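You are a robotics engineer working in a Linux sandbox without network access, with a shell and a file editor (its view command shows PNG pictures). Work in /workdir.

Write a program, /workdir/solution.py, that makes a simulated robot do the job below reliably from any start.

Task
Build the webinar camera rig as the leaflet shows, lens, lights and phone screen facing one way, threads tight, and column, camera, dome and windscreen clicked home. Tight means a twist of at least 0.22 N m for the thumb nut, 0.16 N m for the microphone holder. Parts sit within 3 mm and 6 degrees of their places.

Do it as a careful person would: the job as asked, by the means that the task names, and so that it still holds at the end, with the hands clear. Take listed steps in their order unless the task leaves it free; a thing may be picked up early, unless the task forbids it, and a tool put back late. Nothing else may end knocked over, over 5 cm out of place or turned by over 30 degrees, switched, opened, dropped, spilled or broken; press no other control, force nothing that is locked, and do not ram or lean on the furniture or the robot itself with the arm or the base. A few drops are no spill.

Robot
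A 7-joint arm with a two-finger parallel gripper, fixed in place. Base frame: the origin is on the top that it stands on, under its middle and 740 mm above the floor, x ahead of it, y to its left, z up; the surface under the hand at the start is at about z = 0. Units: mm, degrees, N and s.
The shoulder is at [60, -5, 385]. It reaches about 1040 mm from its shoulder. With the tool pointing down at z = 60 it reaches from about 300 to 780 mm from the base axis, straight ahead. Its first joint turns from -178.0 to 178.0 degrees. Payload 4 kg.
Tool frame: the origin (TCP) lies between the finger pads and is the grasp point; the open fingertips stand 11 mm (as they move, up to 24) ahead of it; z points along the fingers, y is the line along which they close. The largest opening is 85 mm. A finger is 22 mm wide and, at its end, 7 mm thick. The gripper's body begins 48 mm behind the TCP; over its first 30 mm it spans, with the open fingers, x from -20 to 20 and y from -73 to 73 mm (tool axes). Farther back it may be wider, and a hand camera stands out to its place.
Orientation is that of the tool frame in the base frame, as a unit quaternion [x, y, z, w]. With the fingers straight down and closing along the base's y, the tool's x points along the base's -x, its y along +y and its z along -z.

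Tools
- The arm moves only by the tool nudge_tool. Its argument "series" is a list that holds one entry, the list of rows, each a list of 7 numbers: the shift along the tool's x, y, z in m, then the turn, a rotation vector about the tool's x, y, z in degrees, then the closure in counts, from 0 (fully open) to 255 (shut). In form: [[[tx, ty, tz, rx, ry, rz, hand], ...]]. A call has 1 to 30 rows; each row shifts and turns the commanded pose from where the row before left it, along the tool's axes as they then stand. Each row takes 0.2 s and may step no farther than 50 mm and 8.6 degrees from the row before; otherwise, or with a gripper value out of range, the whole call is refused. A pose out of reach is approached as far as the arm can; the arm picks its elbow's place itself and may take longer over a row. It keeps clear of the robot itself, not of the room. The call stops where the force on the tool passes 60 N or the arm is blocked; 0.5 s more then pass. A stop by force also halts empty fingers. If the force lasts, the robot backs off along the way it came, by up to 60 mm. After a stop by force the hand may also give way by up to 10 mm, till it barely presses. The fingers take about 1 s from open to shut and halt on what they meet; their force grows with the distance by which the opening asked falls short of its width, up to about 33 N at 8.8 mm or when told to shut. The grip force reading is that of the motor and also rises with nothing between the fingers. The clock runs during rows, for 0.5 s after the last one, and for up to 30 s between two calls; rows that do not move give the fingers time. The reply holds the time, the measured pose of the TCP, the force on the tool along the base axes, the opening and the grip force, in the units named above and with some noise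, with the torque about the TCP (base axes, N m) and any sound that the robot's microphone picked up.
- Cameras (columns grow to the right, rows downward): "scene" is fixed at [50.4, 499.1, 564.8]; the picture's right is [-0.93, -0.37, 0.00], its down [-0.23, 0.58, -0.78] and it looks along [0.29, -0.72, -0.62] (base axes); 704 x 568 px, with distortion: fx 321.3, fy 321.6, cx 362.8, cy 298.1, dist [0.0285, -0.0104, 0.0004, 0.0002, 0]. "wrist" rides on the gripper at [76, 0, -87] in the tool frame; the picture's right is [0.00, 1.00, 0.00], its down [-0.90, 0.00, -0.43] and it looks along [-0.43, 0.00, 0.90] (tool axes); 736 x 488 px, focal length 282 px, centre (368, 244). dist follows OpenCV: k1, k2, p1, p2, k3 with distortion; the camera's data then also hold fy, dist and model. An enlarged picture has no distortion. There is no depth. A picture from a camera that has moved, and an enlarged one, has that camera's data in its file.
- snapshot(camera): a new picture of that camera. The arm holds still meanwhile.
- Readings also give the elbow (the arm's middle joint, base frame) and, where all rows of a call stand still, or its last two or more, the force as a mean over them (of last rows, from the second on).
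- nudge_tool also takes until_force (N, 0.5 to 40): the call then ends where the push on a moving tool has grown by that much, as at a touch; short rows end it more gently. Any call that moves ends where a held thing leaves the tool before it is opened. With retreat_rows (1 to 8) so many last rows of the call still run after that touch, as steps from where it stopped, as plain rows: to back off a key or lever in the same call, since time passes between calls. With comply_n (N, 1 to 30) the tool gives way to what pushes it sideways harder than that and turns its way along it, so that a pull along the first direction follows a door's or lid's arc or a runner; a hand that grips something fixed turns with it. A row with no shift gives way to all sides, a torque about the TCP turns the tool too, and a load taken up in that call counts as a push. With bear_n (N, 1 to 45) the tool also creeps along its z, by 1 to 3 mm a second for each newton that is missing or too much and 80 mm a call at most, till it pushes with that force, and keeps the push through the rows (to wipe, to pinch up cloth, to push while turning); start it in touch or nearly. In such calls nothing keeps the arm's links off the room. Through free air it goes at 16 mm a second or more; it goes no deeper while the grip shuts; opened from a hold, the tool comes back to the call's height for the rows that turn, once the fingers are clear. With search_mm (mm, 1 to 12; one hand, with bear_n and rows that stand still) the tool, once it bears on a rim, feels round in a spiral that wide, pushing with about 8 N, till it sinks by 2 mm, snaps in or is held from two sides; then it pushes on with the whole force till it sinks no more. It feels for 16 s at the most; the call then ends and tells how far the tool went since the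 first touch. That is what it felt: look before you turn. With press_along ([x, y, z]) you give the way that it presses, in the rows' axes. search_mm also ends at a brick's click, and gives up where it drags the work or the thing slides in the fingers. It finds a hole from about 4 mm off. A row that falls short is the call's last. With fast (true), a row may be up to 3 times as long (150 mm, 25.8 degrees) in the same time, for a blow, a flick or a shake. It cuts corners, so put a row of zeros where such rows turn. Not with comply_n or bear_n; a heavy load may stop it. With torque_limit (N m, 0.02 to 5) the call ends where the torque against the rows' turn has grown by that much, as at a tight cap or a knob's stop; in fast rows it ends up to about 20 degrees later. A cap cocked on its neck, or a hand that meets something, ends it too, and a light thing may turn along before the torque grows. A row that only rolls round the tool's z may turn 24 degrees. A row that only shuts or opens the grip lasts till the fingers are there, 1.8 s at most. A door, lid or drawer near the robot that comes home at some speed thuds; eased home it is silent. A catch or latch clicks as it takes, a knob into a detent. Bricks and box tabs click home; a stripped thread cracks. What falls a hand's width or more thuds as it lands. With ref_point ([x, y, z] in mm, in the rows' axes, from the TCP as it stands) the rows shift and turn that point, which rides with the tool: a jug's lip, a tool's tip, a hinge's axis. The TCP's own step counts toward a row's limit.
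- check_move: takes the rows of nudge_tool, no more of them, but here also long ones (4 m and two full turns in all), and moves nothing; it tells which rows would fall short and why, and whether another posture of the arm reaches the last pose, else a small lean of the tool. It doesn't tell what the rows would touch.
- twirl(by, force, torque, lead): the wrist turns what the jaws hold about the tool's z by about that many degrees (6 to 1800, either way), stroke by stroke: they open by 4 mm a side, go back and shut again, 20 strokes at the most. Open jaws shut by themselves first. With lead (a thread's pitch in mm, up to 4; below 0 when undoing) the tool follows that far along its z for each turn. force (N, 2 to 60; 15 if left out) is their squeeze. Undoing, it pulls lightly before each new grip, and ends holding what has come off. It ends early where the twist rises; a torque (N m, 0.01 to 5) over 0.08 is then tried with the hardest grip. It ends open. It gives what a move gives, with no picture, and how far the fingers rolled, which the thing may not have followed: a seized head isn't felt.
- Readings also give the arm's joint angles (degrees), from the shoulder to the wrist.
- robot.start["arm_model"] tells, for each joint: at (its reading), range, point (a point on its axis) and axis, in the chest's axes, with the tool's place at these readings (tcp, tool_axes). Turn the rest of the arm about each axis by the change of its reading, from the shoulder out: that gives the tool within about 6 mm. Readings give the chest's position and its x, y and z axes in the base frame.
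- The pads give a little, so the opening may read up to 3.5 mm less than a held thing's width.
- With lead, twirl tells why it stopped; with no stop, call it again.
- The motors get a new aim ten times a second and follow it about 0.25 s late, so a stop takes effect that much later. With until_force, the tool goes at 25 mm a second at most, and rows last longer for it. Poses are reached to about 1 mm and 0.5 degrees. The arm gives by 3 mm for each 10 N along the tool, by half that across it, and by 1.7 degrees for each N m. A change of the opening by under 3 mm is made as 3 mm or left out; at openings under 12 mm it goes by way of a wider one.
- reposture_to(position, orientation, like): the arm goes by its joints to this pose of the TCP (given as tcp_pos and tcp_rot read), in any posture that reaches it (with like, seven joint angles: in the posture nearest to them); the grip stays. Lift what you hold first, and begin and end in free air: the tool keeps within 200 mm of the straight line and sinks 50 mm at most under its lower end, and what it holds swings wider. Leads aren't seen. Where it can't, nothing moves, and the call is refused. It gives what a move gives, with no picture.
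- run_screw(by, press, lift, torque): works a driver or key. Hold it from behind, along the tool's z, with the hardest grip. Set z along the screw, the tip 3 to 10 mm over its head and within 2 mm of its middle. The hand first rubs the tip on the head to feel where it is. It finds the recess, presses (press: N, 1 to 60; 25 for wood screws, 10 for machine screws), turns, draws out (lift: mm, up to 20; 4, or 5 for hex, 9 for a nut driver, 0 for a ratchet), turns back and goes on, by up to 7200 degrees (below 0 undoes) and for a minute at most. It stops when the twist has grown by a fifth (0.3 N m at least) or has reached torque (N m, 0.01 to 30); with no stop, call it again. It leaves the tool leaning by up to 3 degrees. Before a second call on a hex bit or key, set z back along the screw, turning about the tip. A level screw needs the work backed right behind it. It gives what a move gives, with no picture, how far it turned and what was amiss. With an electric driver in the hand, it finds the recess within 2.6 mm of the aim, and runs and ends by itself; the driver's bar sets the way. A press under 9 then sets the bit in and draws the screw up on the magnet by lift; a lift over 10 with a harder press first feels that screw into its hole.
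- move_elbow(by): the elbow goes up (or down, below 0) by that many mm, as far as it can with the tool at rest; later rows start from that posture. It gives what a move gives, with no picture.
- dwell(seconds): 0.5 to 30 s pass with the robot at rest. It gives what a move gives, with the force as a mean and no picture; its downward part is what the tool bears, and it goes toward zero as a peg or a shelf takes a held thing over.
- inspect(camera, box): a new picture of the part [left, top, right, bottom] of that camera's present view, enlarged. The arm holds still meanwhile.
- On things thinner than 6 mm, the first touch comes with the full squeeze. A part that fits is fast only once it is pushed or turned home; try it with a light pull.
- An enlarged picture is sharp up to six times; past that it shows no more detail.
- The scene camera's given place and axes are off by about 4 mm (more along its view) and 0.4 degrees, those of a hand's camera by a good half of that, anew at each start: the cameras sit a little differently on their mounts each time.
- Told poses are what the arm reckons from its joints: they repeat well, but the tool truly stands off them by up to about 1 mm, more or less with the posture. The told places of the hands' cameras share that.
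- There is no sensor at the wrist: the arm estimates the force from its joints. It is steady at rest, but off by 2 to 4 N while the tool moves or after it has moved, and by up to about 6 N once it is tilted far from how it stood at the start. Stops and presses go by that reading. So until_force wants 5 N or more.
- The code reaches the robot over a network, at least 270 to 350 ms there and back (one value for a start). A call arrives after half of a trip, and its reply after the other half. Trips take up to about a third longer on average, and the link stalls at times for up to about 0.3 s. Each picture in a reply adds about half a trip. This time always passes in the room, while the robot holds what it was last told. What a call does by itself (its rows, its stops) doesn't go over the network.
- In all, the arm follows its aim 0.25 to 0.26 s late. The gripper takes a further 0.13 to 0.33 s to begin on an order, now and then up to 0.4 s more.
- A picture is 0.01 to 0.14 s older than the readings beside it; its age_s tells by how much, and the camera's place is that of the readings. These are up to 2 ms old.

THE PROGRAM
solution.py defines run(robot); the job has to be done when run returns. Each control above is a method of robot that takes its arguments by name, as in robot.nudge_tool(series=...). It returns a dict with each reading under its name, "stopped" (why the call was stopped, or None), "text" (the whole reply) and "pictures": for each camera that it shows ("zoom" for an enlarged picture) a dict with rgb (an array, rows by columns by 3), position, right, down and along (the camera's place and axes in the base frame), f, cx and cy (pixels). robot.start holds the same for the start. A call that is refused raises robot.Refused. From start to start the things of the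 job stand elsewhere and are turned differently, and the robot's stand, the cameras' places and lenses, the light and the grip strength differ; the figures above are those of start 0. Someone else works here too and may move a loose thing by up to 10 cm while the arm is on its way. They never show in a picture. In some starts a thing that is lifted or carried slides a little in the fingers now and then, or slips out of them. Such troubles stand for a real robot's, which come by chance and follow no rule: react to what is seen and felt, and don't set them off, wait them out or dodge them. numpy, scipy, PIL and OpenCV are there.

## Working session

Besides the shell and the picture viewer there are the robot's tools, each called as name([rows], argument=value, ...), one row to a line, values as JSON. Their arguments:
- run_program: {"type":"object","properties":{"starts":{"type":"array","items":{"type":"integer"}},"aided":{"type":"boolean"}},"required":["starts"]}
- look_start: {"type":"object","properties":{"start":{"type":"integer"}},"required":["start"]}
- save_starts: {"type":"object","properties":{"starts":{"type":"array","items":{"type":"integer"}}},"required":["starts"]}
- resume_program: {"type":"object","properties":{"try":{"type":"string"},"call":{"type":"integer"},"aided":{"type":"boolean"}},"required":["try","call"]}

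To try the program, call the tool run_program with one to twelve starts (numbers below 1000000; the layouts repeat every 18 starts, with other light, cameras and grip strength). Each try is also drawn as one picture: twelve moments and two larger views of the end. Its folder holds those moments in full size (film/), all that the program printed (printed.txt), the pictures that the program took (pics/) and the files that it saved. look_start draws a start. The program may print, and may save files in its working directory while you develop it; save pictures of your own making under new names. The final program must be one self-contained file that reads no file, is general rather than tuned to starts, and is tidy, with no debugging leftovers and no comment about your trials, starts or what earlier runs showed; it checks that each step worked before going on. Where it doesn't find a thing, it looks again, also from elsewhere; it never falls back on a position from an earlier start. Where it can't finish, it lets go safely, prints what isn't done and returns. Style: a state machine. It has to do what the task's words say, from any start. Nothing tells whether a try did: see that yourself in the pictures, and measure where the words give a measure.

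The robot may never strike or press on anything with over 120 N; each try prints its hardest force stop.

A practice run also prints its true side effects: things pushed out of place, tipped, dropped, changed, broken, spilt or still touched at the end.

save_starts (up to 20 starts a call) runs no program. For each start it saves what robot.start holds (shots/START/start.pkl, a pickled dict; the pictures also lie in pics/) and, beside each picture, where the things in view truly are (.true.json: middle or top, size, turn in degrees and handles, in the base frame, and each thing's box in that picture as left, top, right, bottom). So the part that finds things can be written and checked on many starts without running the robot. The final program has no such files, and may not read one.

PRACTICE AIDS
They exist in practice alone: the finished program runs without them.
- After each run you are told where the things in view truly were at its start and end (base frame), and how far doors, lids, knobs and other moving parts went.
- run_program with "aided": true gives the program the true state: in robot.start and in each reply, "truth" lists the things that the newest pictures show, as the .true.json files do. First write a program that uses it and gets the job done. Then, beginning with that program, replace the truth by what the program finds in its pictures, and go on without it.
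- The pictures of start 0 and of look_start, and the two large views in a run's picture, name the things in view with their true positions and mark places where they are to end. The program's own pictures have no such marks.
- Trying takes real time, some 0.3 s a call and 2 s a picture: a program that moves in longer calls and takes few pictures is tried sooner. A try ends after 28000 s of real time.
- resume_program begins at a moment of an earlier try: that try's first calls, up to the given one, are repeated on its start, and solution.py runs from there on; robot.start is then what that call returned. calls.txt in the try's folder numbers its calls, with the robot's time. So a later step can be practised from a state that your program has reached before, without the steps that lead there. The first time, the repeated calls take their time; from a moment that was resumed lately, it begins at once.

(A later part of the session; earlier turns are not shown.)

```bash
cd /workdir; cat src/l_grasps.py
```

```text
# ------------------------------------------------------------------ grasps

class Pinch:
    """Two opposite faces of a part on which the pads can close: a box that they span, and the axis between them."""

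    def __init__(self, axis, x, y, z, cost=0.0):
        box = Box(x, y, z)
        self.axis, self.cost = np.eye(3)[axis], cost
        self.width, self.centre = (box.high - box.low)[axis], (box.high + box.low) / 2
        spans = [[0] if k == axis else spread(-s / 2, s / 2, np.clip(s / 16, 1, 2.5)) for k, s in enumerate(box.high - box.low)]
        self.patch, self.size = np.array(list(itertools.product(*spans))), box.high - box.low
        self.first = X if axis == 2 else -Z

    def askew(self):
        """The same faces met at a slant, which is good enough to bring a part nearer."""
        for about, degrees in itertools.product((self.first, np.cross(self.first, self.axis)), (-30, -15, 15, 30)):
            other, rot = copy.copy(self), turn(about, degrees)[:3, :3]
            other.axis, other.first, other.cost = rot @ self.axis, rot @ self.first, self.cost + abs(degrees) / 8
            other.width = np.abs(other.axis) @ np.minimum(self.size, self.width * 1.2)
            if other.width < FULL_OPENING - 8:
                yield other


# For each kind: its weight in grams, the turns about z that leave it the same, and its pinches.
HANDLING = {
    "holder": (30, 15, [Pinch(1, 2, 33.4, (0, 40)), Pinch(2, 22, 22, (0, 40), 2)]),
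    "column": (140, 90, [Pinch(1, 20, 20, (40, 120))]),
    "crossbar": (130, 360, [Pinch(0, 40, (-75, -15), (0, 10)), Pinch(1, (20, 75), 30, (0, 10)), Pinch(1, (-75, -20), 30, (0, 10))]),
    "washer": (5, 15, [Pinch(1, 2, 28, (0, 5)), Pinch(2, 19, 19, (0, 5), 2)]),
    "nut": (15, 15, [Pinch(1, 2, 33.4, (4, 18)), Pinch(2, 13, 13, (0, 18), 2)]),
    "camera": (80, 360, [Pinch(0, 58, 28, (12, 46)), Pinch(1, 18, (-32, 17), (20, 38), 2),
                         Pinch(2, (8, 26), 28, (9, 49), 2), Pinch(2, (-26, -8), 28, (9, 49), 2)]),
    "dome": (5, 15, [Pinch(1, 2, 17.8, (0, 18)), Pinch(2, 7, 7, (0, 23), 1.5)]),
    "light": (80, 360, [Pinch(0, 74, 24, (17, 73)), Pinch(1, 36, (-2, 12), (25, 73)), Pinch(2, (7, 37), 24, (17, 73), 1),
                        Pinch(2, (-37, -7), 24, (17, 73), 1), Pinch(0, 10, 10, (0, 17), 3)]),
    "diffuser": (20, 180, [Pinch(0, 61.8, 4.2, (0, 66)), Pinch(1, 40, 4.2, (0, 66), 8)]),
    "cradle": (50, 180, [Pinch(1, 60, 24, (0, 34)), Pinch(0, 78, 24, (0, 34), 1), Pinch(2, 60, 24, (0, 34), 1)]),
    "microphone": (70, 15, [Pinch(1, 2, 22, (0, 61)), Pinch(1, 2, 19, (61, 85), 0.5)]),
    "phone": (100, 360, [Pinch(0, 66, 9, (30, 134)), Pinch(1, 40, 9, (50, 134), 8)]),
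    "windscreen": (5, 15, [Pinch(1, 2, 36, (0, 28)), Pinch(2, 8, 8, (0, 42), 6)]),
}
FOAM = "windscreen"
SLACKS = ((7.0, 0.0), (3.0, 1.5))  # room between a pad and the part before closing, and what that costs
STAND_OFF, LIFT, HOVER, REST_RISE, RELEASE = 55.0, 30.0, 7.0, 12.0, 3.5
BACK = shift(z=-STAND_OFF)
SURE_LEAD, SLIGHT_LEAD = 0.25, 0.06  # by how much a surprising fit has to beat the expected one


class Reach:
    """All grasps of a pinch from one direction; they differ in where the pads lie on the faces."""

    def __init__(self, kind, pinch, along, closing):
        shape, self.width = SHAPES[kind], pinch.width
        self.frame = pose(np.column_stack([np.cross(closing, along), closing, along]), pinch.centre)
        patch, tip = (pinch.patch @ self.frame[:3, :3])[:, ::2], fingertip(pinch.width)
        heart, axis = apply(inverse(self.frame), [shape.skin.mean(0), (0, 0, pinch.centre[2])])[:, ::2]
        low, high = patch.min(0) + (-6, 2 - tip), patch.max(0) + (6, 22 - tip)
        step = np.clip(np.sqrt(np.prod(high - low) / 170), 1.5, 5)
        cloud = apply(inverse(self.frame), shape.cloud)
        deepest = np.array([0, cloud[:, 2].max() - tip - 1.25])  # the grid includes the grasp that just clears the ground
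        ranges = [step * np.arange(a // step, b // step + 1) for a, b in zip(low - deepest, high - deepest)]
        spots = deepest + np.array(list(itertools.product(*ranges)))
        on_pad = patch - spots[:, None]
        touch = (np.abs(on_pad[..., 0]) < 10) & (on_pad[..., 1] < tip - 1) & (on_pad[..., 1] > tip - 35)
        count = np.maximum(touch.sum(1), 1)
        centre = np.einsum("np,npk->nk", touch, on_pad) / count[:, None]
        extent = np.sqrt(np.sum(touch * np.sum((on_pad - centre[:, None]) ** 2, -1), 1) / count) + 0.01
        across = self.frame[2, [2, 0]] * (1, -1)
        lever = HANDLING[kind][0] * np.linalg.norm(spots + centre - heart, axis=1) + 150 * np.abs((spots + centre - axis) @ across)
        cost = pinch.cost + (8 + lever / 200) / extent + np.square(centre[:, 0] / 7)
        cost += np.square(np.maximum(7 + centre[:, 1] - tip, 0) / 4) + np.square(np.maximum(tip - centre[:, 1] - 15, 0) / 5)
        cost += 9 * np.square(np.maximum(1 - np.max(touch * (tip - on_pad[..., 1]), 1) / 9, 0))
        self.spots = spots
        gaps = self.gaps(cloud, hand_boxes(self.width + 1, self.width + 14, sweep=40), 3)
        keep = (gaps > 0.2) & (cost < 20)
        self.spots, self.cost = spots[keep], cost[keep]

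    @property
    def offsets(self):
        return np.insert(self.spots, 1, 0, axis=1)

    def gaps(self, points, boxes, enough):
        """For each grasp, how far the hand stays from points that are given in this frame."""
        low, high = self.offsets.min(0), self.offsets.max(0)
        gaps = np.full(len(self.spots), float(enough))
        for middle, half in zip(*boxes):
            near = points[np.all(np.abs(points - middle - (low + high) / 2) < half + (high - low) / 2 + enough, 1)] - middle
            near = near[::len(near) // 700 + 1]
            if len(near):
                flat = np.maximum(*(np.abs(near[:, 2 * k] - self.spots[:, k, None]) - half[2 * k] for k in (0, 1)))
                gaps = np.minimum(gaps, np.maximum(flat, np.abs(near[:, 1]) - half[1]).min(1))
        return gaps


@functools.cache
def reaches(kind, askew):
    pinches = [other for pinch in HANDLING[kind][2] for other in (pinch.askew() if askew else [pinch])]
    found = [Reach(kind, pinch, turn(pinch.axis, degrees)[:3, :3] @ pinch.first, sign * pinch.axis)
             for pinch, degrees, sign in itertools.product(pinches, range(0, 360, 15), (1, -1))]
    return [reach for reach in found if len(reach.spots)]


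def spins(kind):
    return turn(Z, np.arange(0, 360, HANDLING[kind][1]))


def nearest_spin(kind, T, like):
    """The pose, turned in a way that leaves the part the same, that is most like another."""
    poses = T @ spins(kind)
    return poses[turn_between(poses, like).argmin()]


def misfit(shape, seat, T):
    """How far a pose is beside a seat and over it, at its foot or its middle, and how far it is turned."""
    offsets = apply(inverse(seat) @ T, [(0, 0, 0), shape.middle * Z]) - [(0, 0, 0), shape.middle * Z]
    turned = angle(seat[:3, 2], T[:3, 2]) if shape.round else turn_between(seat, T)
    return np.linalg.norm(offsets[:, :2], axis=1).max(), offsets[0, 2], turned


def squeezed(held, grasp):
    """The pose in the hand after the pads have turned and pushed the part square to them."""
    centre = apply(held, grasp[:3, 3])
    held = turned_about(held, centre, swing(held[:3, :3] @ grasp[:3, 1], Y))
    return moved(held, -centre[1] * Y)


def fit_held(shape, T, evidence, lead, askew=False, blockers=()):
    """The pose of a held part, and whether it has slid or swung between the pads since it was at T."""
    view, axes = evidence.view, evidence.view.tool[:3, :3]
    pads, closing = apply(view.tool, 10 * Z), axes[:, 1]
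    down = unit(closing * closing[2] - Z + 0.05 * axes[:, 2])
    pivot, free = apply(inverse(T), pads), leeway([2, 0.4, 2], [1.5, 5, 1.5], axes)
    stayed = refine(shape, T, [view], (1.5, 1, 0.7), leeway([0.5, 0.4, 0.5], 1, axes), None, blockers, pivot)
    starts = [moved(T, mm * down) for mm in (0, 3.5, 7, 11, 16, -3.5)]
    starts += [turned_about(T, pads, np.radians(degrees) * closing) for degrees in (6, -6, 14, -14)]
    fit, merit = best_fit(shape, stayed, starts, [view], free, lead, blockers, pivot)
    if merit < SEEN + 0.1 or askew:
        freedom = np.diag([1.0] * 6 if askew else [1, 0.1, 1, 0.1, 1, 0.1]) @ np.kron(np.eye(2), axes.T)
        starts = np.array([turned_about(T, pads, np.radians(degrees) * closing) for degrees in range(-75, 76, 15)])
        starts = evolve(shape, starts, lambda tried, blur: scores(shape, tried, [evidence], blur), COARSE_TO_FINE, freedom)[0]
        fit = best_fit(shape, fit, starts, [view], free, SURE_LEAD, blockers, pivot)[0]
    slid = fit is not stayed
    if shape.round:
        fit = pose(turned_about(T, T[:3, 3], swing(T[:3, 2], fit[:3, 2]))[:3, :3], fit[:3, 3])
    return fit, slid


class Site:
    """What it costs to have the hand on a part at some pose, and a rise above it, for each of its grasps."""

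    def __init__(self, kind, T, rise, room, arm, slacks=SLACKS, askew=False):
        self.kind, self.T, self.rise, self.room, self.kin = kind, T, rise, room, arm.kin
        self.reaches, self.slacks, self.known = reaches(kind, askew), slacks, {}
        self.points = room.near(T[None, :3, 3], 480)
        self.poses = T @ spins(kind)
        frames = np.array([r.frame @ pose(None, r.offsets[r.cost.argmin()]) for r in self.reaches])
        tools = self.poses @ frames[:, None]
        tilt = angle(tools[..., :3, 2], -Z)
        self.rough = np.full(tilt.shape, np.inf)
        fits = tilt < 96
        fits[fits] = self.room.hand_gaps(moved(tools[fits], 18 * Z), hand_boxes(0, 0)) > 0
        if fits.any():
            self.rough[fits] = self.kin.postures(moved(tools[fits], -6 * tools[fits][:, :3, 2]))[1].min(1)
        self.leaning = np.square(tilt / 55)
        self.rough += self.leaning
        self.least = self.rough.min(1)

    def costs(self, index):
        """For each grasp of a reach: the cost, and the spin and slack that have it."""
        if index not in self.known:
            count = len(self.reaches[index].spots)
            best, choice = np.full(count, np.inf), np.zeros((count, 2))
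            for spin in np.argsort(self.rough[index]):
                if self.rough[index, spin] >= best.min() + 0.3:
                    break
                cost, slack = self.spin_costs(index, spin)
                choice[cost < best] = np.column_stack([np.full(count, spin), slack])[cost < best]
                best = np.minimum(best, cost)
            self.known[index] = best, choice
        return self.known[index]

    def bounds(self):
        """For each reach, the least that a grasp here can cost; exact for the better ones."""
        bounds, best = self.least + [reach.cost.min() for reach in self.reaches], np.inf
        for index in np.argsort(bounds):
            if bounds[index] >= best + 6:
                break
            bounds[index] = np.min(self.reaches[index].cost + self.costs(index)[0])
            best = min(best, bounds[index])
        return bounds

    def spin_costs(self, index, spin):
        reach = self.reaches[index]
        frame = self.poses[spin] @ reach.frame
        tools = frame @ pose(None, reach.offsets)
        points, up = apply(inverse(frame), self.points), frame[2, :3]
        ahead = np.abs(points - self.rise / 2 * up - reach.offsets.mean(0) - (22, 0, -180)) - self.rise / 2 * np.abs(up)
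        points = points[np.all(ahead < (92, 90, 215) + np.ptp(reach.offsets, axis=0) / 1.5, 1)]
        options = []
        for slack, extra in self.slacks:
            boxes = hand_boxes(reach.width, min(reach.width + 2 * slack, FULL_OPENING), sweep=STAND_OFF, padding=4)
            ground = self.room.hand_gaps(tools, boxes)
            gaps = reach.gaps(points, boxes, 8) if ground.max() > 1 else ground
            for share in (0.5, 1) if gaps.max() > 1 and up[2] > -0.99 else ():
                gaps = np.minimum(gaps, reach.gaps(points - share * self.rise * up, boxes, 8))
            cost = extra + 4 * np.square(1 - gaps / 8) + 2 * np.square(np.maximum(1 - ground / 4, 0))
            options.append(np.where(np.minimum(gaps, ground) > 1, cost, np.inf))
            if gaps.min() > 5 or ground.max() <= 1:
                break
        cost, slack = np.min(options, 0), np.array(self.slacks)[np.argmin(options, 0), 0]
        fits = np.flatnonzero(np.isfinite(cost))
        if len(fits):
            tools = tools[fits]
            postures, strains = self.kin.postures(np.concatenate([tools, moved(tools, (self.rise + 6) * Z), tools @ BACK]))
            strains = strains.reshape(3, len(fits), -1).max(0)
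            cost[fits] += strains.min(1) + self.leaning[index, spin]
            if self.room.arm_gap(self.kin.forward(postures[strains.min(1).argmin(), strains.min(0).argmin()])[1]) < 10:
                cost += 5
        return cost, slack


class Move:
    """One way to take a part at one site and bring it to another."""

    def __init__(self, cost, index, spot, start, end):
        reach = start.reaches[index]
        self.cost, self.index, self.width, self.final, self.askew = cost, index, reach.width, False, False
        self.grasp = reach.frame @ pose(None, reach.offsets[spot])
        self.empty = reach.width / (4 if start.kind == FOAM else 2) - 1  # fingers that are closer hold nothing
        (first, self.slack), (last, self.end_slack) = start.costs(index)[1][spot], end.costs(index)[1][spot]
        self.start_spin, self.end_spin = spins(start.kind)[[int(first), int(last)]]
        self.start, self.end = start.poses[int(first)], end.poses[int(last)]


def best_move(start, end, limit=36.0, shunned=None):
    """The cheapest move between two sites, or None; `shunned` adds costs to some reaches."""
    own = [r.cost + (shunned or {}).get(k, 0) for k, r in enumerate(start.reaches)]
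    bounds, best = start.least + end.least + [cost.min() for cost in own], None
    for index in np.argsort(bounds):
        if bounds[index] >= limit:
            break
        cost = own[index] + start.costs(index)[0]
        if cost.min() + end.least[index] < limit:
            cost = cost + end.costs(index)[0]
            if cost.min() < limit:
                limit, best = cost.min(), Move(cost.min(), index, cost.argmin(), start, end)
    return best


# For each kind, its directions that may point up when it is put down to be taken afresh.
RESTS = {"holder": [Z, X], "column": tilts(86.3), "crossbar": [Z], "washer": [Z], "nut": [Z, X], "camera": [Z, -Y, X, -X],
         "dome": [Z, X], "light": [Y, -Y, X, -X], "diffuser": [Y], "cradle": [Z, Y], "microphone": [Z, X],
         "phone": [Y, -Y, Z], "windscreen": [Z, X]}


def centred(shape, turns):
    """The shape, turned so, with its middle over the origin and its lowest point at that height."""
    return moved(turns, -apply(turns, shape.middle[None])[:, 0] * (1, 1, 0) - apply(turns, shape.edge).min(1) * Z)


def rest_poses(shape, turns, relief, board):
    """For each of the turns, poses on level places that have room round them and lie within easy reach."""
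    rough = (relief.high - relief.low > 1.5) | (relief.high > 26)
    flat, loose, low = (cv2.distanceTransform(np.uint8(mask), cv2.DIST_L2, 5) * relief.CELL
                        for mask in (~rough, relief.high < 26, relief.high < 60))
    spots = apply(board, list(itertools.product(range(-456, 441, 8), range(-136, 185, 8), [0])))
    spots[:, 2] = relief.under(spots[None], relief.low)[0]
    handy = np.square((np.linalg.norm(spots[:, :2], axis=1) - 540) / 130) + 1.5 * (np.abs(spots[:, 2] - BOARD_TOP) > 2)
    handy += 4 * np.square(np.maximum(1 - relief.under(spots[None], low)[0] / 170, 0))
    for T in centred(shape, turns):
        points = spots[:, None] + apply(T, shape.edge[::len(shape.edge) // 40 + 1])
        level, room = relief.under(points, flat), relief.under(points, loose)
        cost = handy + np.square(np.maximum(1 - level.min(1) / 25, 0)) + 8 * np.mean(np.square(np.maximum(1 - room / 50, 0)), 1)
        cost += 100 * ((level.min(1) < 5) | (np.abs(relief.under(points, relief.low) - spots[:, 2:]).max(1) > 1.5))
        for _ in range(2):
            if cost.min() < 100:
                yield moved(T, spots[cost.argmin()])
                cost += 100 * (np.linalg.norm(spots - spots[cost.argmin()], axis=1) < 110)


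def best_relay(start, end, rests, limit, shunned):
    """The first move of the cheapest way with a rest; failing that, a move to the rest that is most upright."""
    def hindrance(rest):
        return 25 + angle(rest.T[:3, 2], Z) / 15

    best = None
    bounds = [(np.min(start.bounds + rest.least), min(np.min(end.bounds + rest.least), hindrance(rest))) for rest in rests]
    for k in np.argsort(np.sum(bounds, 1))[:25] if rests else ():
        first = sum(bounds[k]) < limit and best_move(start, rests[k], limit - bounds[k][1], shunned)
        if first:
            second = best_move(rests[k], end, hindrance(rests[k]))
            first.total = first.cost + (second.cost if second else hindrance(rests[k]))
            if first.total < limit:
                limit, best = first.total, first
    return best


KEEP_FREE = Shape(Box(280, 180, (0, 90), "any"), gap=6, skin_gap=6)


class Planner:
    """Chooses the next move for a part that is to end on a seat, by way of a rest if need be.

    `coming` lists what will be built in before this part, as shapes and poses.
    """

    def __init__(self, arm, bench, part, step, seat, coming):
        self.arm, self.bench, self.part, self.step, self.goal, self.coming = arm, bench, part, step, seat, coming

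    def room(self, later=False, *ignored):
        return Room(self.bench.board, self.bench.standing(self.part, *ignored) + later * self.coming)

    def start(self, room, askew=False):
        return Site(self.part.kind, self.part.pose, LIFT, room, self.arm, askew=askew)

    def seat(self, room):
        step = self.step
        lowest = 0 if step.click else max(step.rest, 1)
        return Site(step.kind, moved(self.goal, lowest * Z), step.depth + HOVER - lowest, room, self.arm, ((RELEASE, 0),))

    def rest_poses(self, turns):
        bench = self.bench
        things = bench.standing(self.part) + [(KEEP_FREE, bench.base.pose)] * bool(self.coming) + self.coming
        return list(rest_poses(self.part.shape, turns, Relief(bench.board, things), bench.board))

    def rests(self, turns, room, askew=False):
        return [Site(self.part.kind, T, REST_RISE, room, self.arm, askew=askew) for T in self.rest_poses(turns)]

    def perches(self, room):
        """Rests for a flat part on top of the rack's empty pockets, where the fingers can reach round it."""
        part = self.part
        if part.kind not in ("diffuser", "phone"):
            return []
        turns = centred(part.shape, self.bench.board @ self.lying())
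        tops = apply(self.bench.board, [(*at, BOARD_TOP + height) for at, _, _, height in POCKETS if height > 15])
        return [Site(part.kind, T, REST_RISE, room, self.arm) for top in tops for T in moved(turns, top)
                if room.thing_gap(part.shape, moved(T, 9 * Z)) > 8]

    def lying(self):
        return standings(RESTS[self.part.kind], 30, self.part.shape.round)

    def onward(self):
        room = self.room()
        start, end = self.start(room), self.seat(room)
        direct = best_move(start, end, shunned=self.part.shunned)
        if direct:
            direct.final = True
            if self.part.racked or direct.cost < end.bounds.min() + 7:
                return direct
        elif np.isinf(start.bounds.min() + end.bounds.min()):
            return None
        rests = self.rests(self.lying(), room) + self.perches(room)
        return best_relay(start, end, rests, direct.cost - 3 if direct else 70, self.part.shunned) or direct

    def clear_away(self):
        """A move to a rest where the part is in nobody's way until its turn."""
        start, later = self.start(self.room()), self.room(later=True)
        if np.isfinite(start.bounds.min()):
            return best_relay(start, self.seat(later), self.rests(self.lying(), later), 70, self.part.shunned)

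    def haul(self):
        """A move that brings a part, lying as it does, to where there is more room."""
        room, best = self.room(), None
        start = self.start(room, askew=True)
        for rest in self.rests(turn(Z, np.arange(-60, 61, 30)) @ pose(self.part.pose[:3, :3]), self.room(later=True), askew=True):
            best = best_move(start, rest, best.cost if best else 45) or best
        if best:
            best.askew = True
        return best

    def will_be_in_the_way(self):
        """Whether the part lies on the base, or where the rig will make it hard to take."""
        base = self.bench.base
        points = apply(inverse(base.pose) @ self.part.pose, self.part.shape.cloud)
        gap = np.max(np.abs(points[:, :2]) - base.shape.high[:2], 1).min()
        if not 0 < gap < 70:
            return gap <= 0
        now, later = (self.start(self.room(later)).bounds.min() for later in (False, True))
        return later > now + 4

    def hindrance(self, others):
        """The one of the other parts that leaves the most room round this one or its seat, once it is gone."""
        def trouble(*ignored):
            room = self.room(False, *ignored)
            return sum(min(site.bounds.min(), 50) for site in (self.start(room), self.seat(room)))

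        near = [t for t in others if min(np.linalg.norm(t.middle - p) for p in (self.part.middle, self.goal[:3, 3])) < 170]
        troubles = [trouble(t) for t in near]
        if near and min(troubles) < trouble() - 3:
            return near[np.argmin(troubles)]

    def placings(self, held, poses, slack, extra=0.0):
        """Those of the poses at which the hand has room with the part as it is held, the handiest first."""
        arm, room, tools = self.arm, self.room(), poses @ inverse(held)
        boxes = hand_boxes(round(arm.opening), min(round(arm.opening + 2 * slack), FULL_OPENING), sweep=STAND_OFF)
        drops = np.maximum(1 - room.hand_gaps(tools, boxes), 0)
        postures, costs = arm.kin.postures(moved(tools, drops[:, None] * Z))
        costs = np.min(costs + np.abs(postures - arm.q).max(2) / 150, 1) + np.square(angle(tools[:, :3, 2], -Z) / 55)
        costs += drops / 2 + extra
        for k in np.argsort(costs)[:min(np.isfinite(costs).sum(), 60)]:
            if room.hand_gap(moved(tools[k], drops[k] * Z), boxes, 3) > 0.5:
                yield moved(poses[k], drops[k] * Z)

    def set_downs(self, held, slack):
        """Poses at which to be rid of the held part: where it lies firmly, or else with the fingers straight down."""
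        firm = (np.reshape(self.rest_poses(self.lying()), (-1, 1, 4, 4)) @ spins(self.part.kind)).reshape(-1, 4, 4)
        anyhow = np.reshape(self.rest_poses(turn(Z, np.arange(0, 360, 45)) @ turn(Y, 180) @ pose(held[:3, :3])), (-1, 4, 4))
        return self.placings(held, np.concatenate([firm, anyhow]), slack, np.repeat([0, 6], [len(firm), len(anyhow)]))
```

```bash
cd /workdir; cat src/m_steps.py src/n_builder.py
```

```text
# ------------------------------------------------------ the leaflet's steps

class Step:
    """A part goes on another at a place in that one's frame, the last `depth` mm of its way down in contact.

    When it is in, but not yet clicked, screwed or let go, it stands `rest` mm over its place.
    `click` is the push in N that clicks it home, `twist` the torque in N m that makes it tight.
    """

    def __init__(self, name, kind, on, place, depth, rest=0, click=0, twist=None):
        self.name, self.kind, self.on, self.place = name, kind, on, shift(*place)
        self.depth, self.rest, self.click, self.twist = depth, rest, click, twist


STEPS = [
    Step("microphone holder", "holder", "base", (-85, -40, 16), 11, 4, twist=0.16),
    Step("column", "column", "base", (0, 45, 8), 28, 2, click=32),
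    Step("crossbar", "crossbar", "column", (0, 0, 124), 31),
    Step("washer", "washer", "column", (0, 0, 134), 21, 7),
    Step("thumb nut", "nut", "column", (0, 0, 139), 16, 6.5, twist=0.22),
    Step("camera", "camera", "crossbar", (0, -58, 1), 9, 2, click=32),
    Step("dome", "dome", "camera", (0, 0, 49), 7, 1.5, click=32),
    Step("left light", "light", "crossbar", (-115, 0, 1), 17),
    Step("right light", "light", "crossbar", (115, 0, 1), 17),
    Step("left diffuser", "diffuser", "left light", (0, -4.8, 23), 50),
    Step("right diffuser", "diffuser", "right light", (0, -4.8, 23), 50),
    Step("cradle", "cradle", "base", (80, -40, 7), 9),
    Step("microphone", "microphone", "microphone holder", (0, 0, 16), 24),
    Step("phone", "phone", "cradle", (0, 0, 9), 25),
    Step("windscreen", "windscreen", "microphone", (0, 0, 62), 26, 2, click=12),
]
THREAD_PITCH = 1.25
PLAIN_PUSH = 9


# ------------------------------------------------------------ state machine

class Builder:
    """Each state is a method that does one thing, checks it and returns the next state."""

    PATIENCE = {"setbacks": 12, "moves": 12, "clearings": 2, "aims": 6, "searches": 3, "screwings": 4, "presses": 3,
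                "rightings": 3}

    def __init__(self, robot):
        self.arm = Arm(robot)
        self.bench = Bench(self.arm)
        self.rig = {"base": self.bench.base}
        self.step = self.part = self.move = self.held = self.gripped = None
        self.drift = np.eye(4)
        self.clearing = self.stuck = False
        self.tries = collections.Counter()

    def run(self, state):
        while state:
            try:
                state = state()
            except Trouble as trouble:
                print(f"{self.step.name if self.step else 'survey'}: {trouble}")
                self.stuck = isinstance(trouble, NoWay)
                state = self.recover if state != self.finish else None

    def may_try(self, what):
        self.tries[self.step, what] += 1
        return self.tries[self.step, what] <= self.PATIENCE[what]

    # ---- what is where

    def goals(self):
        """Where every part is to end, going by the parts that are built in already."""
        goals = {name: thing.pose for name, thing in self.rig.items()}
        for step in STEPS:
            goals.setdefault(step.name, goals[step.on] @ step.place)
        return goals

    def seat(self):
        return self.goals()[self.step.name]

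    def loose(self):
        return [t for t in self.bench.parts if t not in self.rig.values()]

    def planner(self, part, step):
        goals = self.goals()
        coming = [(SHAPES[s.kind], goals[s.name]) for s in STEPS[:STEPS.index(step)] if s.name not in self.rig]
        return Planner(self.arm, self.bench, part, step, goals[step.name], coming)

    def turn_of(self, part):
        """The last step that is still to come for a part of this kind."""
        return [step for step in STEPS if step.kind == part.kind and step.name not in self.rig][-1]

    def bystanders(self):
        """The loose parts that may be put out of the way."""
        return [t for t in self.loose() if t is not self.part and t.pose is not None and not t.racked
                and self.tries[self.turn_of(t), "clearings"] < self.PATIENCE["clearings"]]

    def clear(self, part):
        self.part, self.step, self.clearing = part, self.turn_of(part), True
        self.may_try("clearings")
        return self.find

    def destination(self):
        """Where the held part is to go, turned as planned."""
        return self.drift @ self.seat() @ self.move.end_spin if self.move.final else self.move.end

    def in_hand(self):
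        return self.arm.tool @ self.held

    def height(self):
        """How far the held part is over its destination."""
        return (self.in_hand() - self.destination())[2, 3]

    def carrying(self, held):
        self.held, self.arm.load = held, None if held is None else (self.part.shape, held)

    def check_grip(self):
        self.part.last_seen = apply(self.in_hand(), self.part.shape.middle)
        if self.arm.opening < self.move.empty:
            self.carrying(None)
            self.arm.entered = False
            raise Trouble("the part has slipped out")

    def see_held(self, view=None):
        """Finds out how the part sits in the fingers; after every other failure it is readier to believe in a slide."""
        arm, shape, doubtful = self.arm, self.part.shape, self.tries[self.step, "searches"] % 2
        self.check_grip()
        if self.part.kind == FOAM:
            shape = shape.squashed(self.gripped[1, :3], arm.opening)
        view = view or arm.photograph(apply(self.in_hand(), shape.box(10)))
        evidence = self.bench.evidence([view], self.part.last_seen)[0]
        T, slid = fit_held(shape, view.tool @ self.gripped, evidence, SLIGHT_LEAD if doubtful else SURE_LEAD,
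                           self.move.askew, [(t.shape, self.drift @ t.pose) for t in self.rig.values()])
        self.carrying(inverse(view.tool) @ T)
        if slid and not doubtful:
            self.gripped = self.held

    # ---- states: choosing and fetching

    def survey(self):
        self.bench.survey()
        return self.choose

    def choose(self):
        self.step, self.clearing = next((step for step in STEPS if step.name not in self.rig), None), False
        if self.step is None:
            return self.finish
        self.part = min((t for t in self.loose() if t.kind == self.step.kind),
                        key=lambda t: np.inf if t.pose is None else np.linalg.norm(t.middle - self.seat()[:3, 3]))
        for other in self.bystanders():
            if self.planner(other, self.turn_of(other)).will_be_in_the_way():
                return self.clear(other)
        return self.find

    def find(self):
        part, bench = self.part, self.bench
        if part.pose is None:
            bench.look_for(part)
        if part.pose is not None and not part.views and not part.racked:
            bench.examine(part)
        if part.pose is None:
            raise Trouble("the part isn't to be seen")
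        part.searches = 0
        return self.plan

    def plan(self):
        if not self.may_try("moves"):
            return self.finish
        self.bench.follow_leaflet()
        planner, self.drift = self.planner(self.part, self.step), np.eye(4)
        self.move = planner.clear_away() if self.clearing else planner.onward()
        if self.move is None and not self.clearing and (other := planner.hindrance(self.bystanders())):
            return self.clear(other)
        self.move = self.move or planner.haul()
        if self.move is None and self.clearing:
            return self.choose
        if self.move is None:
            self.part.doubt()
            raise Trouble("there is no way to take the part")
        return self.reach

    def reach(self):
        arm, part, move = self.arm, self.part, self.move
        grasp = move.start_spin @ move.grasp
        tool = part.pose @ grasp
        arm.grip(move.width + 2 * move.slack)
        if not arm.travel(tool @ BACK, self.bench.room(), [tool, moved(tool, LIFT * Z)]):
            part.shun(move)
            raise NoWay("no clear way to the part")
        if not self.bench.confirm(part, arm.photograph(part.frame(8))):
            part.doubt()
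            raise Trouble("the part has moved")
        tool = part.pose @ grasp
        arm.enter(tool)
        if np.linalg.norm(arm.tool[:3, 3] - tool[:3, 3]) > 2.5:
            part.shun(move)
            part.doubt()
            raise Trouble("the hand met something on its way in")
        return self.take

    def take(self):
        arm, part, move = self.arm, self.part, self.move
        arm.grip(0)
        part.doubt()
        if not (move.empty if move.askew or part.kind == FOAM else 0.7 * move.width - 2) < arm.opening < move.width + 4:
            part.shun(move)
            raise Trouble(f"the fingers closed to {arm.opening:.1f} mm")
        move.start = part.pose @ move.start_spin
        held = inverse(arm.tool) @ move.start
        self.gripped = held if move.askew else squeezed(held, move.grasp)
        self.carrying(self.gripped)
        part.pose, part.clicked, part.tight = None, False, False
        return self.lift

    def lift(self):
        """Draws the part straight up, and farther if it has slid down in the fingers meanwhile."""
        arm, move = self.arm, self.move
        over_seat = np.linalg.norm((move.start - self.seat())[:2, 3]) < 10
        for _ in range(3):
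            rise = max(LIFT, over_seat * (self.step.depth + HOVER)) - (self.in_hand() - move.start)[2, 3]
            if rise < 3.5:
                break
            lifted = moved(arm.tool, min(rise, 60) * Z)
            arm.straight(lifted, mm=5, until_force=14)
            if lifted[2, 3] - arm.tool[2, 3] > 5:
                self.part.pose = self.in_hand()
                self.carrying(None)
                self.part.shun(move)
                raise Trouble("the part is stuck")
            self.see_held()
        return self.carry

    def bring(self, goal, rise):
        """Takes the held part to some height over a pose, if there is a way."""
        tool = goal @ inverse(self.held)
        return self.arm.travel(moved(tool, (rise + 6) * Z), self.bench.room(), [tool, tool @ BACK])

    def carry(self):
        """Goes to the planned place, with the part turned as planned or in any other way that is as good."""
        move, planner = self.move, self.planner(self.part, self.step)
        clear = self.step.rest + 3 if move.final else 1
        poses = moved(self.destination(), clear * Z) @ spins(self.part.kind)
        for T in itertools.islice(planner.placings(self.held, poses, move.end_slack, 1.5 * (np.arange(len(poses)) > 0)), 4):
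            T = moved(T, -clear * Z)
            if self.bring(T, self.step.depth + HOVER if move.final else REST_RISE):
                move.end, move.end_spin = T, pose(self.seat()[:3, :3].T @ T[:3, :3])
                return self.align if move.final else self.put_down
        raise Trouble("no clear way with the part")

    def set_down(self):
        """Goes to some free place with a part that can't get where it was meant to."""
        move = self.move
        self.part.shun(move)
        self.see_held()
        move.final, move.end_slack = False, 5
        for move.end in itertools.islice(self.planner(self.part, self.step).set_downs(self.held, move.end_slack), 8):
            if self.bring(move.end, REST_RISE):
                return self.put_down
        raise NoWay("no place to put the part down")

    def swerves(self, tool):
        """Whether a pose is too far from the tool's to go there without planning the way."""
        return np.linalg.norm((tool - self.arm.tool)[:2, 3]) > 12 or turn_between(tool, self.arm.tool) > 10

    def put_down(self):
        arm = self.arm
        self.see_held()
        tool = self.move.end @ inverse(self.held)
        if self.swerves(tool):
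            return self.carry if self.may_try("aims") else self.finish
        arm.settle(moved(tool, REST_RISE * Z), 0.5, 1)
        arm.straight(moved(tool, -3 * Z), mm=2, until_force=5)
        self.check_grip()
        arm.ease_off()
        return self.let_go

    # ---- states: building in

    def align(self):
        arm, step = self.arm, self.step
        for _ in range(3):
            site = apply(self.seat(), CORNERS * (28, 28, 8) + Z * min(step.depth, 20))
            view = arm.photograph(np.vstack([site, apply(self.in_hand(), self.part.shape.box(4))]), tiles=2)
            self.see_held(view)
            self.drift = self.bench.track(self.rig.values(), view, site.mean(0), (self.part.shape, self.in_hand()))
            target = moved(self.destination(), (step.depth + 3) * Z)
            if self.swerves(target @ inverse(self.held)):
                return self.carry if self.may_try("aims") else self.set_down
            near = np.linalg.norm((target - self.in_hand())[:2, 3]) < 1 and turn_between(target, self.in_hand()) < 1.5
            arm.settle(target @ inverse(self.held))
            if near:
                break
        return self.slip_on if step.kind == FOAM else self.insert

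    def slip_on(self):
        """Lets foam spring back right over its seat, so that its hole is round again, and strokes it down."""
        arm, tool = self.arm, self.destination() @ inverse(self.held)
        arm.straight(moved(tool, (self.step.depth - 0.5) * Z), mm=2)
        self.check_grip()
        arm.load = None
        arm.sounds.clear()
        for opening in np.linspace(arm.opening, self.move.width - 1, 5)[1:]:
            arm.grip(opening)
            arm.pause()
        arm.straight(moved(tool, self.step.rest * Z), mm=2, until_force=10)
        self.part.clicked = "snap" in arm.sounds
        return self.let_go

    def insert(self):
        arm, step = self.arm, self.step
        arm.sounds.clear()
        arm.straight(moved(self.destination() @ inverse(self.held), -3 * Z), mm=2.5, until_force=7)
        if self.height() > step.rest + 2.5:
            for options in ({}, {"search_mm": 3.5}):
                if self.height() > step.rest + 2.5:
                    arm.bear(PLAIN_PUSH, **options)
            self.see_held()
        self.check_grip()
        aside, height, lean = misfit(self.part.shape, self.destination(), self.in_hand())
        if height < min(step.rest + 4.5, step.depth - 1.5) and aside < 6 and lean < 9:
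            return self.push_home
        arm.straight(moved(arm.tool, max(step.depth + HOVER - height, HOVER) * Z), mm=5, until_force=15)
        if not self.may_try("searches"):
            raise Trouble("the part doesn't go in")
        return self.align

    def push_home(self):
        arm = self.arm
        if self.step.click and "snap" not in arm.sounds:
            arm.bear(self.step.click, rows=15)
        self.part.clicked = "snap" in arm.sounds
        arm.ease_off()
        return self.let_go

    def let_go(self):
        arm, part = self.arm, self.part
        part.pose, part.offered = self.in_hand(), self.move.final
        self.carrying(None)
        arm.grip(self.move.width + 2 * self.move.end_slack)
        arm.leave()
        return self.check if self.move.final else self.choose if self.clearing else self.find

    def check(self):
        """Looks how the part sits, and at what is still to be done to it."""
        part, step = self.part, self.step
        seat = nearest_spin(part.kind, self.seat(), part.pose)
        if not self.bench.look_at_seat(part, seat, step.depth):
            part.doubt()
            raise Trouble("the part isn't on its seat")
        aside, height, lean = misfit(part.shape, seat, part.pose)
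        entered = aside < 2.5 and lean < 5 and height < max(step.rest + 5, step.depth - 4)
        if entered and step.twist and (not part.tight or height > 2.2) and self.may_try("screwings"):
            return self.screw
        if entered and not step.twist and (height > 2.5 or (step.click and not part.clicked)) and self.may_try("presses"):
            return self.press
        sways = part.shape.middle[2] * np.radians(angle(seat[:3, 2], part.pose[:3, 2])) > 2
        if not entered or height > 2.5 or (sways and not step.click and self.may_try("rightings")):
            part.offered = False
            raise Trouble(f"the part sits {aside:.1f} mm aside, {height:.1f} mm high and {lean:.1f} degrees askew")
        self.bench.settle(part, seat)
        part.pose = part.pose @ inverse(seat) @ self.seat()
        self.rig[step.name] = part
        return self.choose

    def from_above(self, point, opening):
        """Brings the fingers, pointing down, over a point."""
        arm, room = self.arm, self.bench.room()
        arm.grip(opening)
        for tool in downward_tools(arm, self.bench.room(self.part), point):
            if arm.travel(tool @ BACK, room, [tool]):
                return tool
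        raise NoWay("no clear way from above")

    def screw(self):
        arm, part, pinch = self.arm, self.part, HANDLING[self.part.kind][2][0]
        reach_down = min(pinch.size[2] - 1.5, 24)
        point = apply(part.pose, part.shape.middle * Z) * (1, 1, 0) + Z * (
            part.pose[2, 3] + part.shape.high[2] - reach_down + fingertip(pinch.width))
        tool = self.from_above(point, pinch.width + 10)
        arm.enter(tool)
        arm.settle(tool)
        for _ in range(4):
            stop = arm.twirl(1.4 * self.step.twist)
            if stop:
                break
        part.tight = "twist" in stop
        arm.grip(pinch.width + 10)
        arm.leave()
        return self.check

    def press(self):
        arm, part = self.arm, self.part
        tool = self.from_above(apply(part.pose, part.shape.high * Z) + fingertip(0) * Z, 0)
        arm.sounds.clear()
        arm.enter(moved(tool, -3 * Z))
        if "snap" not in arm.sounds:
            arm.bear((self.step.click or PLAIN_PUSH) + 4 * self.tries[self.step, "presses"], rows=20)
        part.clicked = "snap" in arm.sounds or self.tries[self.step, "presses"] > 1
        arm.leave()
        return self.check

    # ---- states: when something goes wrong, and the end

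    def recover(self):
        arm = self.arm
        if not self.may_try("setbacks"):
            return self.finish
        if self.held is not None:
            arm.pause()
            self.check_grip()
        elif arm.entered:
            arm.grip(max(arm.opening, self.move.width) + 2 * self.move.slack)
            arm.leave()
        if self.step is None:
            return self.survey
        if self.stuck:
            arm.withdraw(self.bench.room())
        return self.set_down if self.held is not None else self.check if self.part.offered else self.find

    def finish(self):
        arm, missing = self.arm, [step.name for step in STEPS if step.name not in self.rig]
        print("Not done: " + ", ".join(missing) if missing else "The rig is built.")
        if self.held is not None:
            arm.straight(moved(arm.tool, -arm.tool[2, 3] * Z), mm=5, until_force=5)
            self.carrying(None)
            arm.grip(self.move.width + 2 * self.move.slack)
        if arm.entered:
            arm.leave()
        if self.bench.base.pose is not None:
            arm.withdraw(self.bench.room())


def run(robot):
    builder = Builder(robot)
    builder.run(builder.survey)
```

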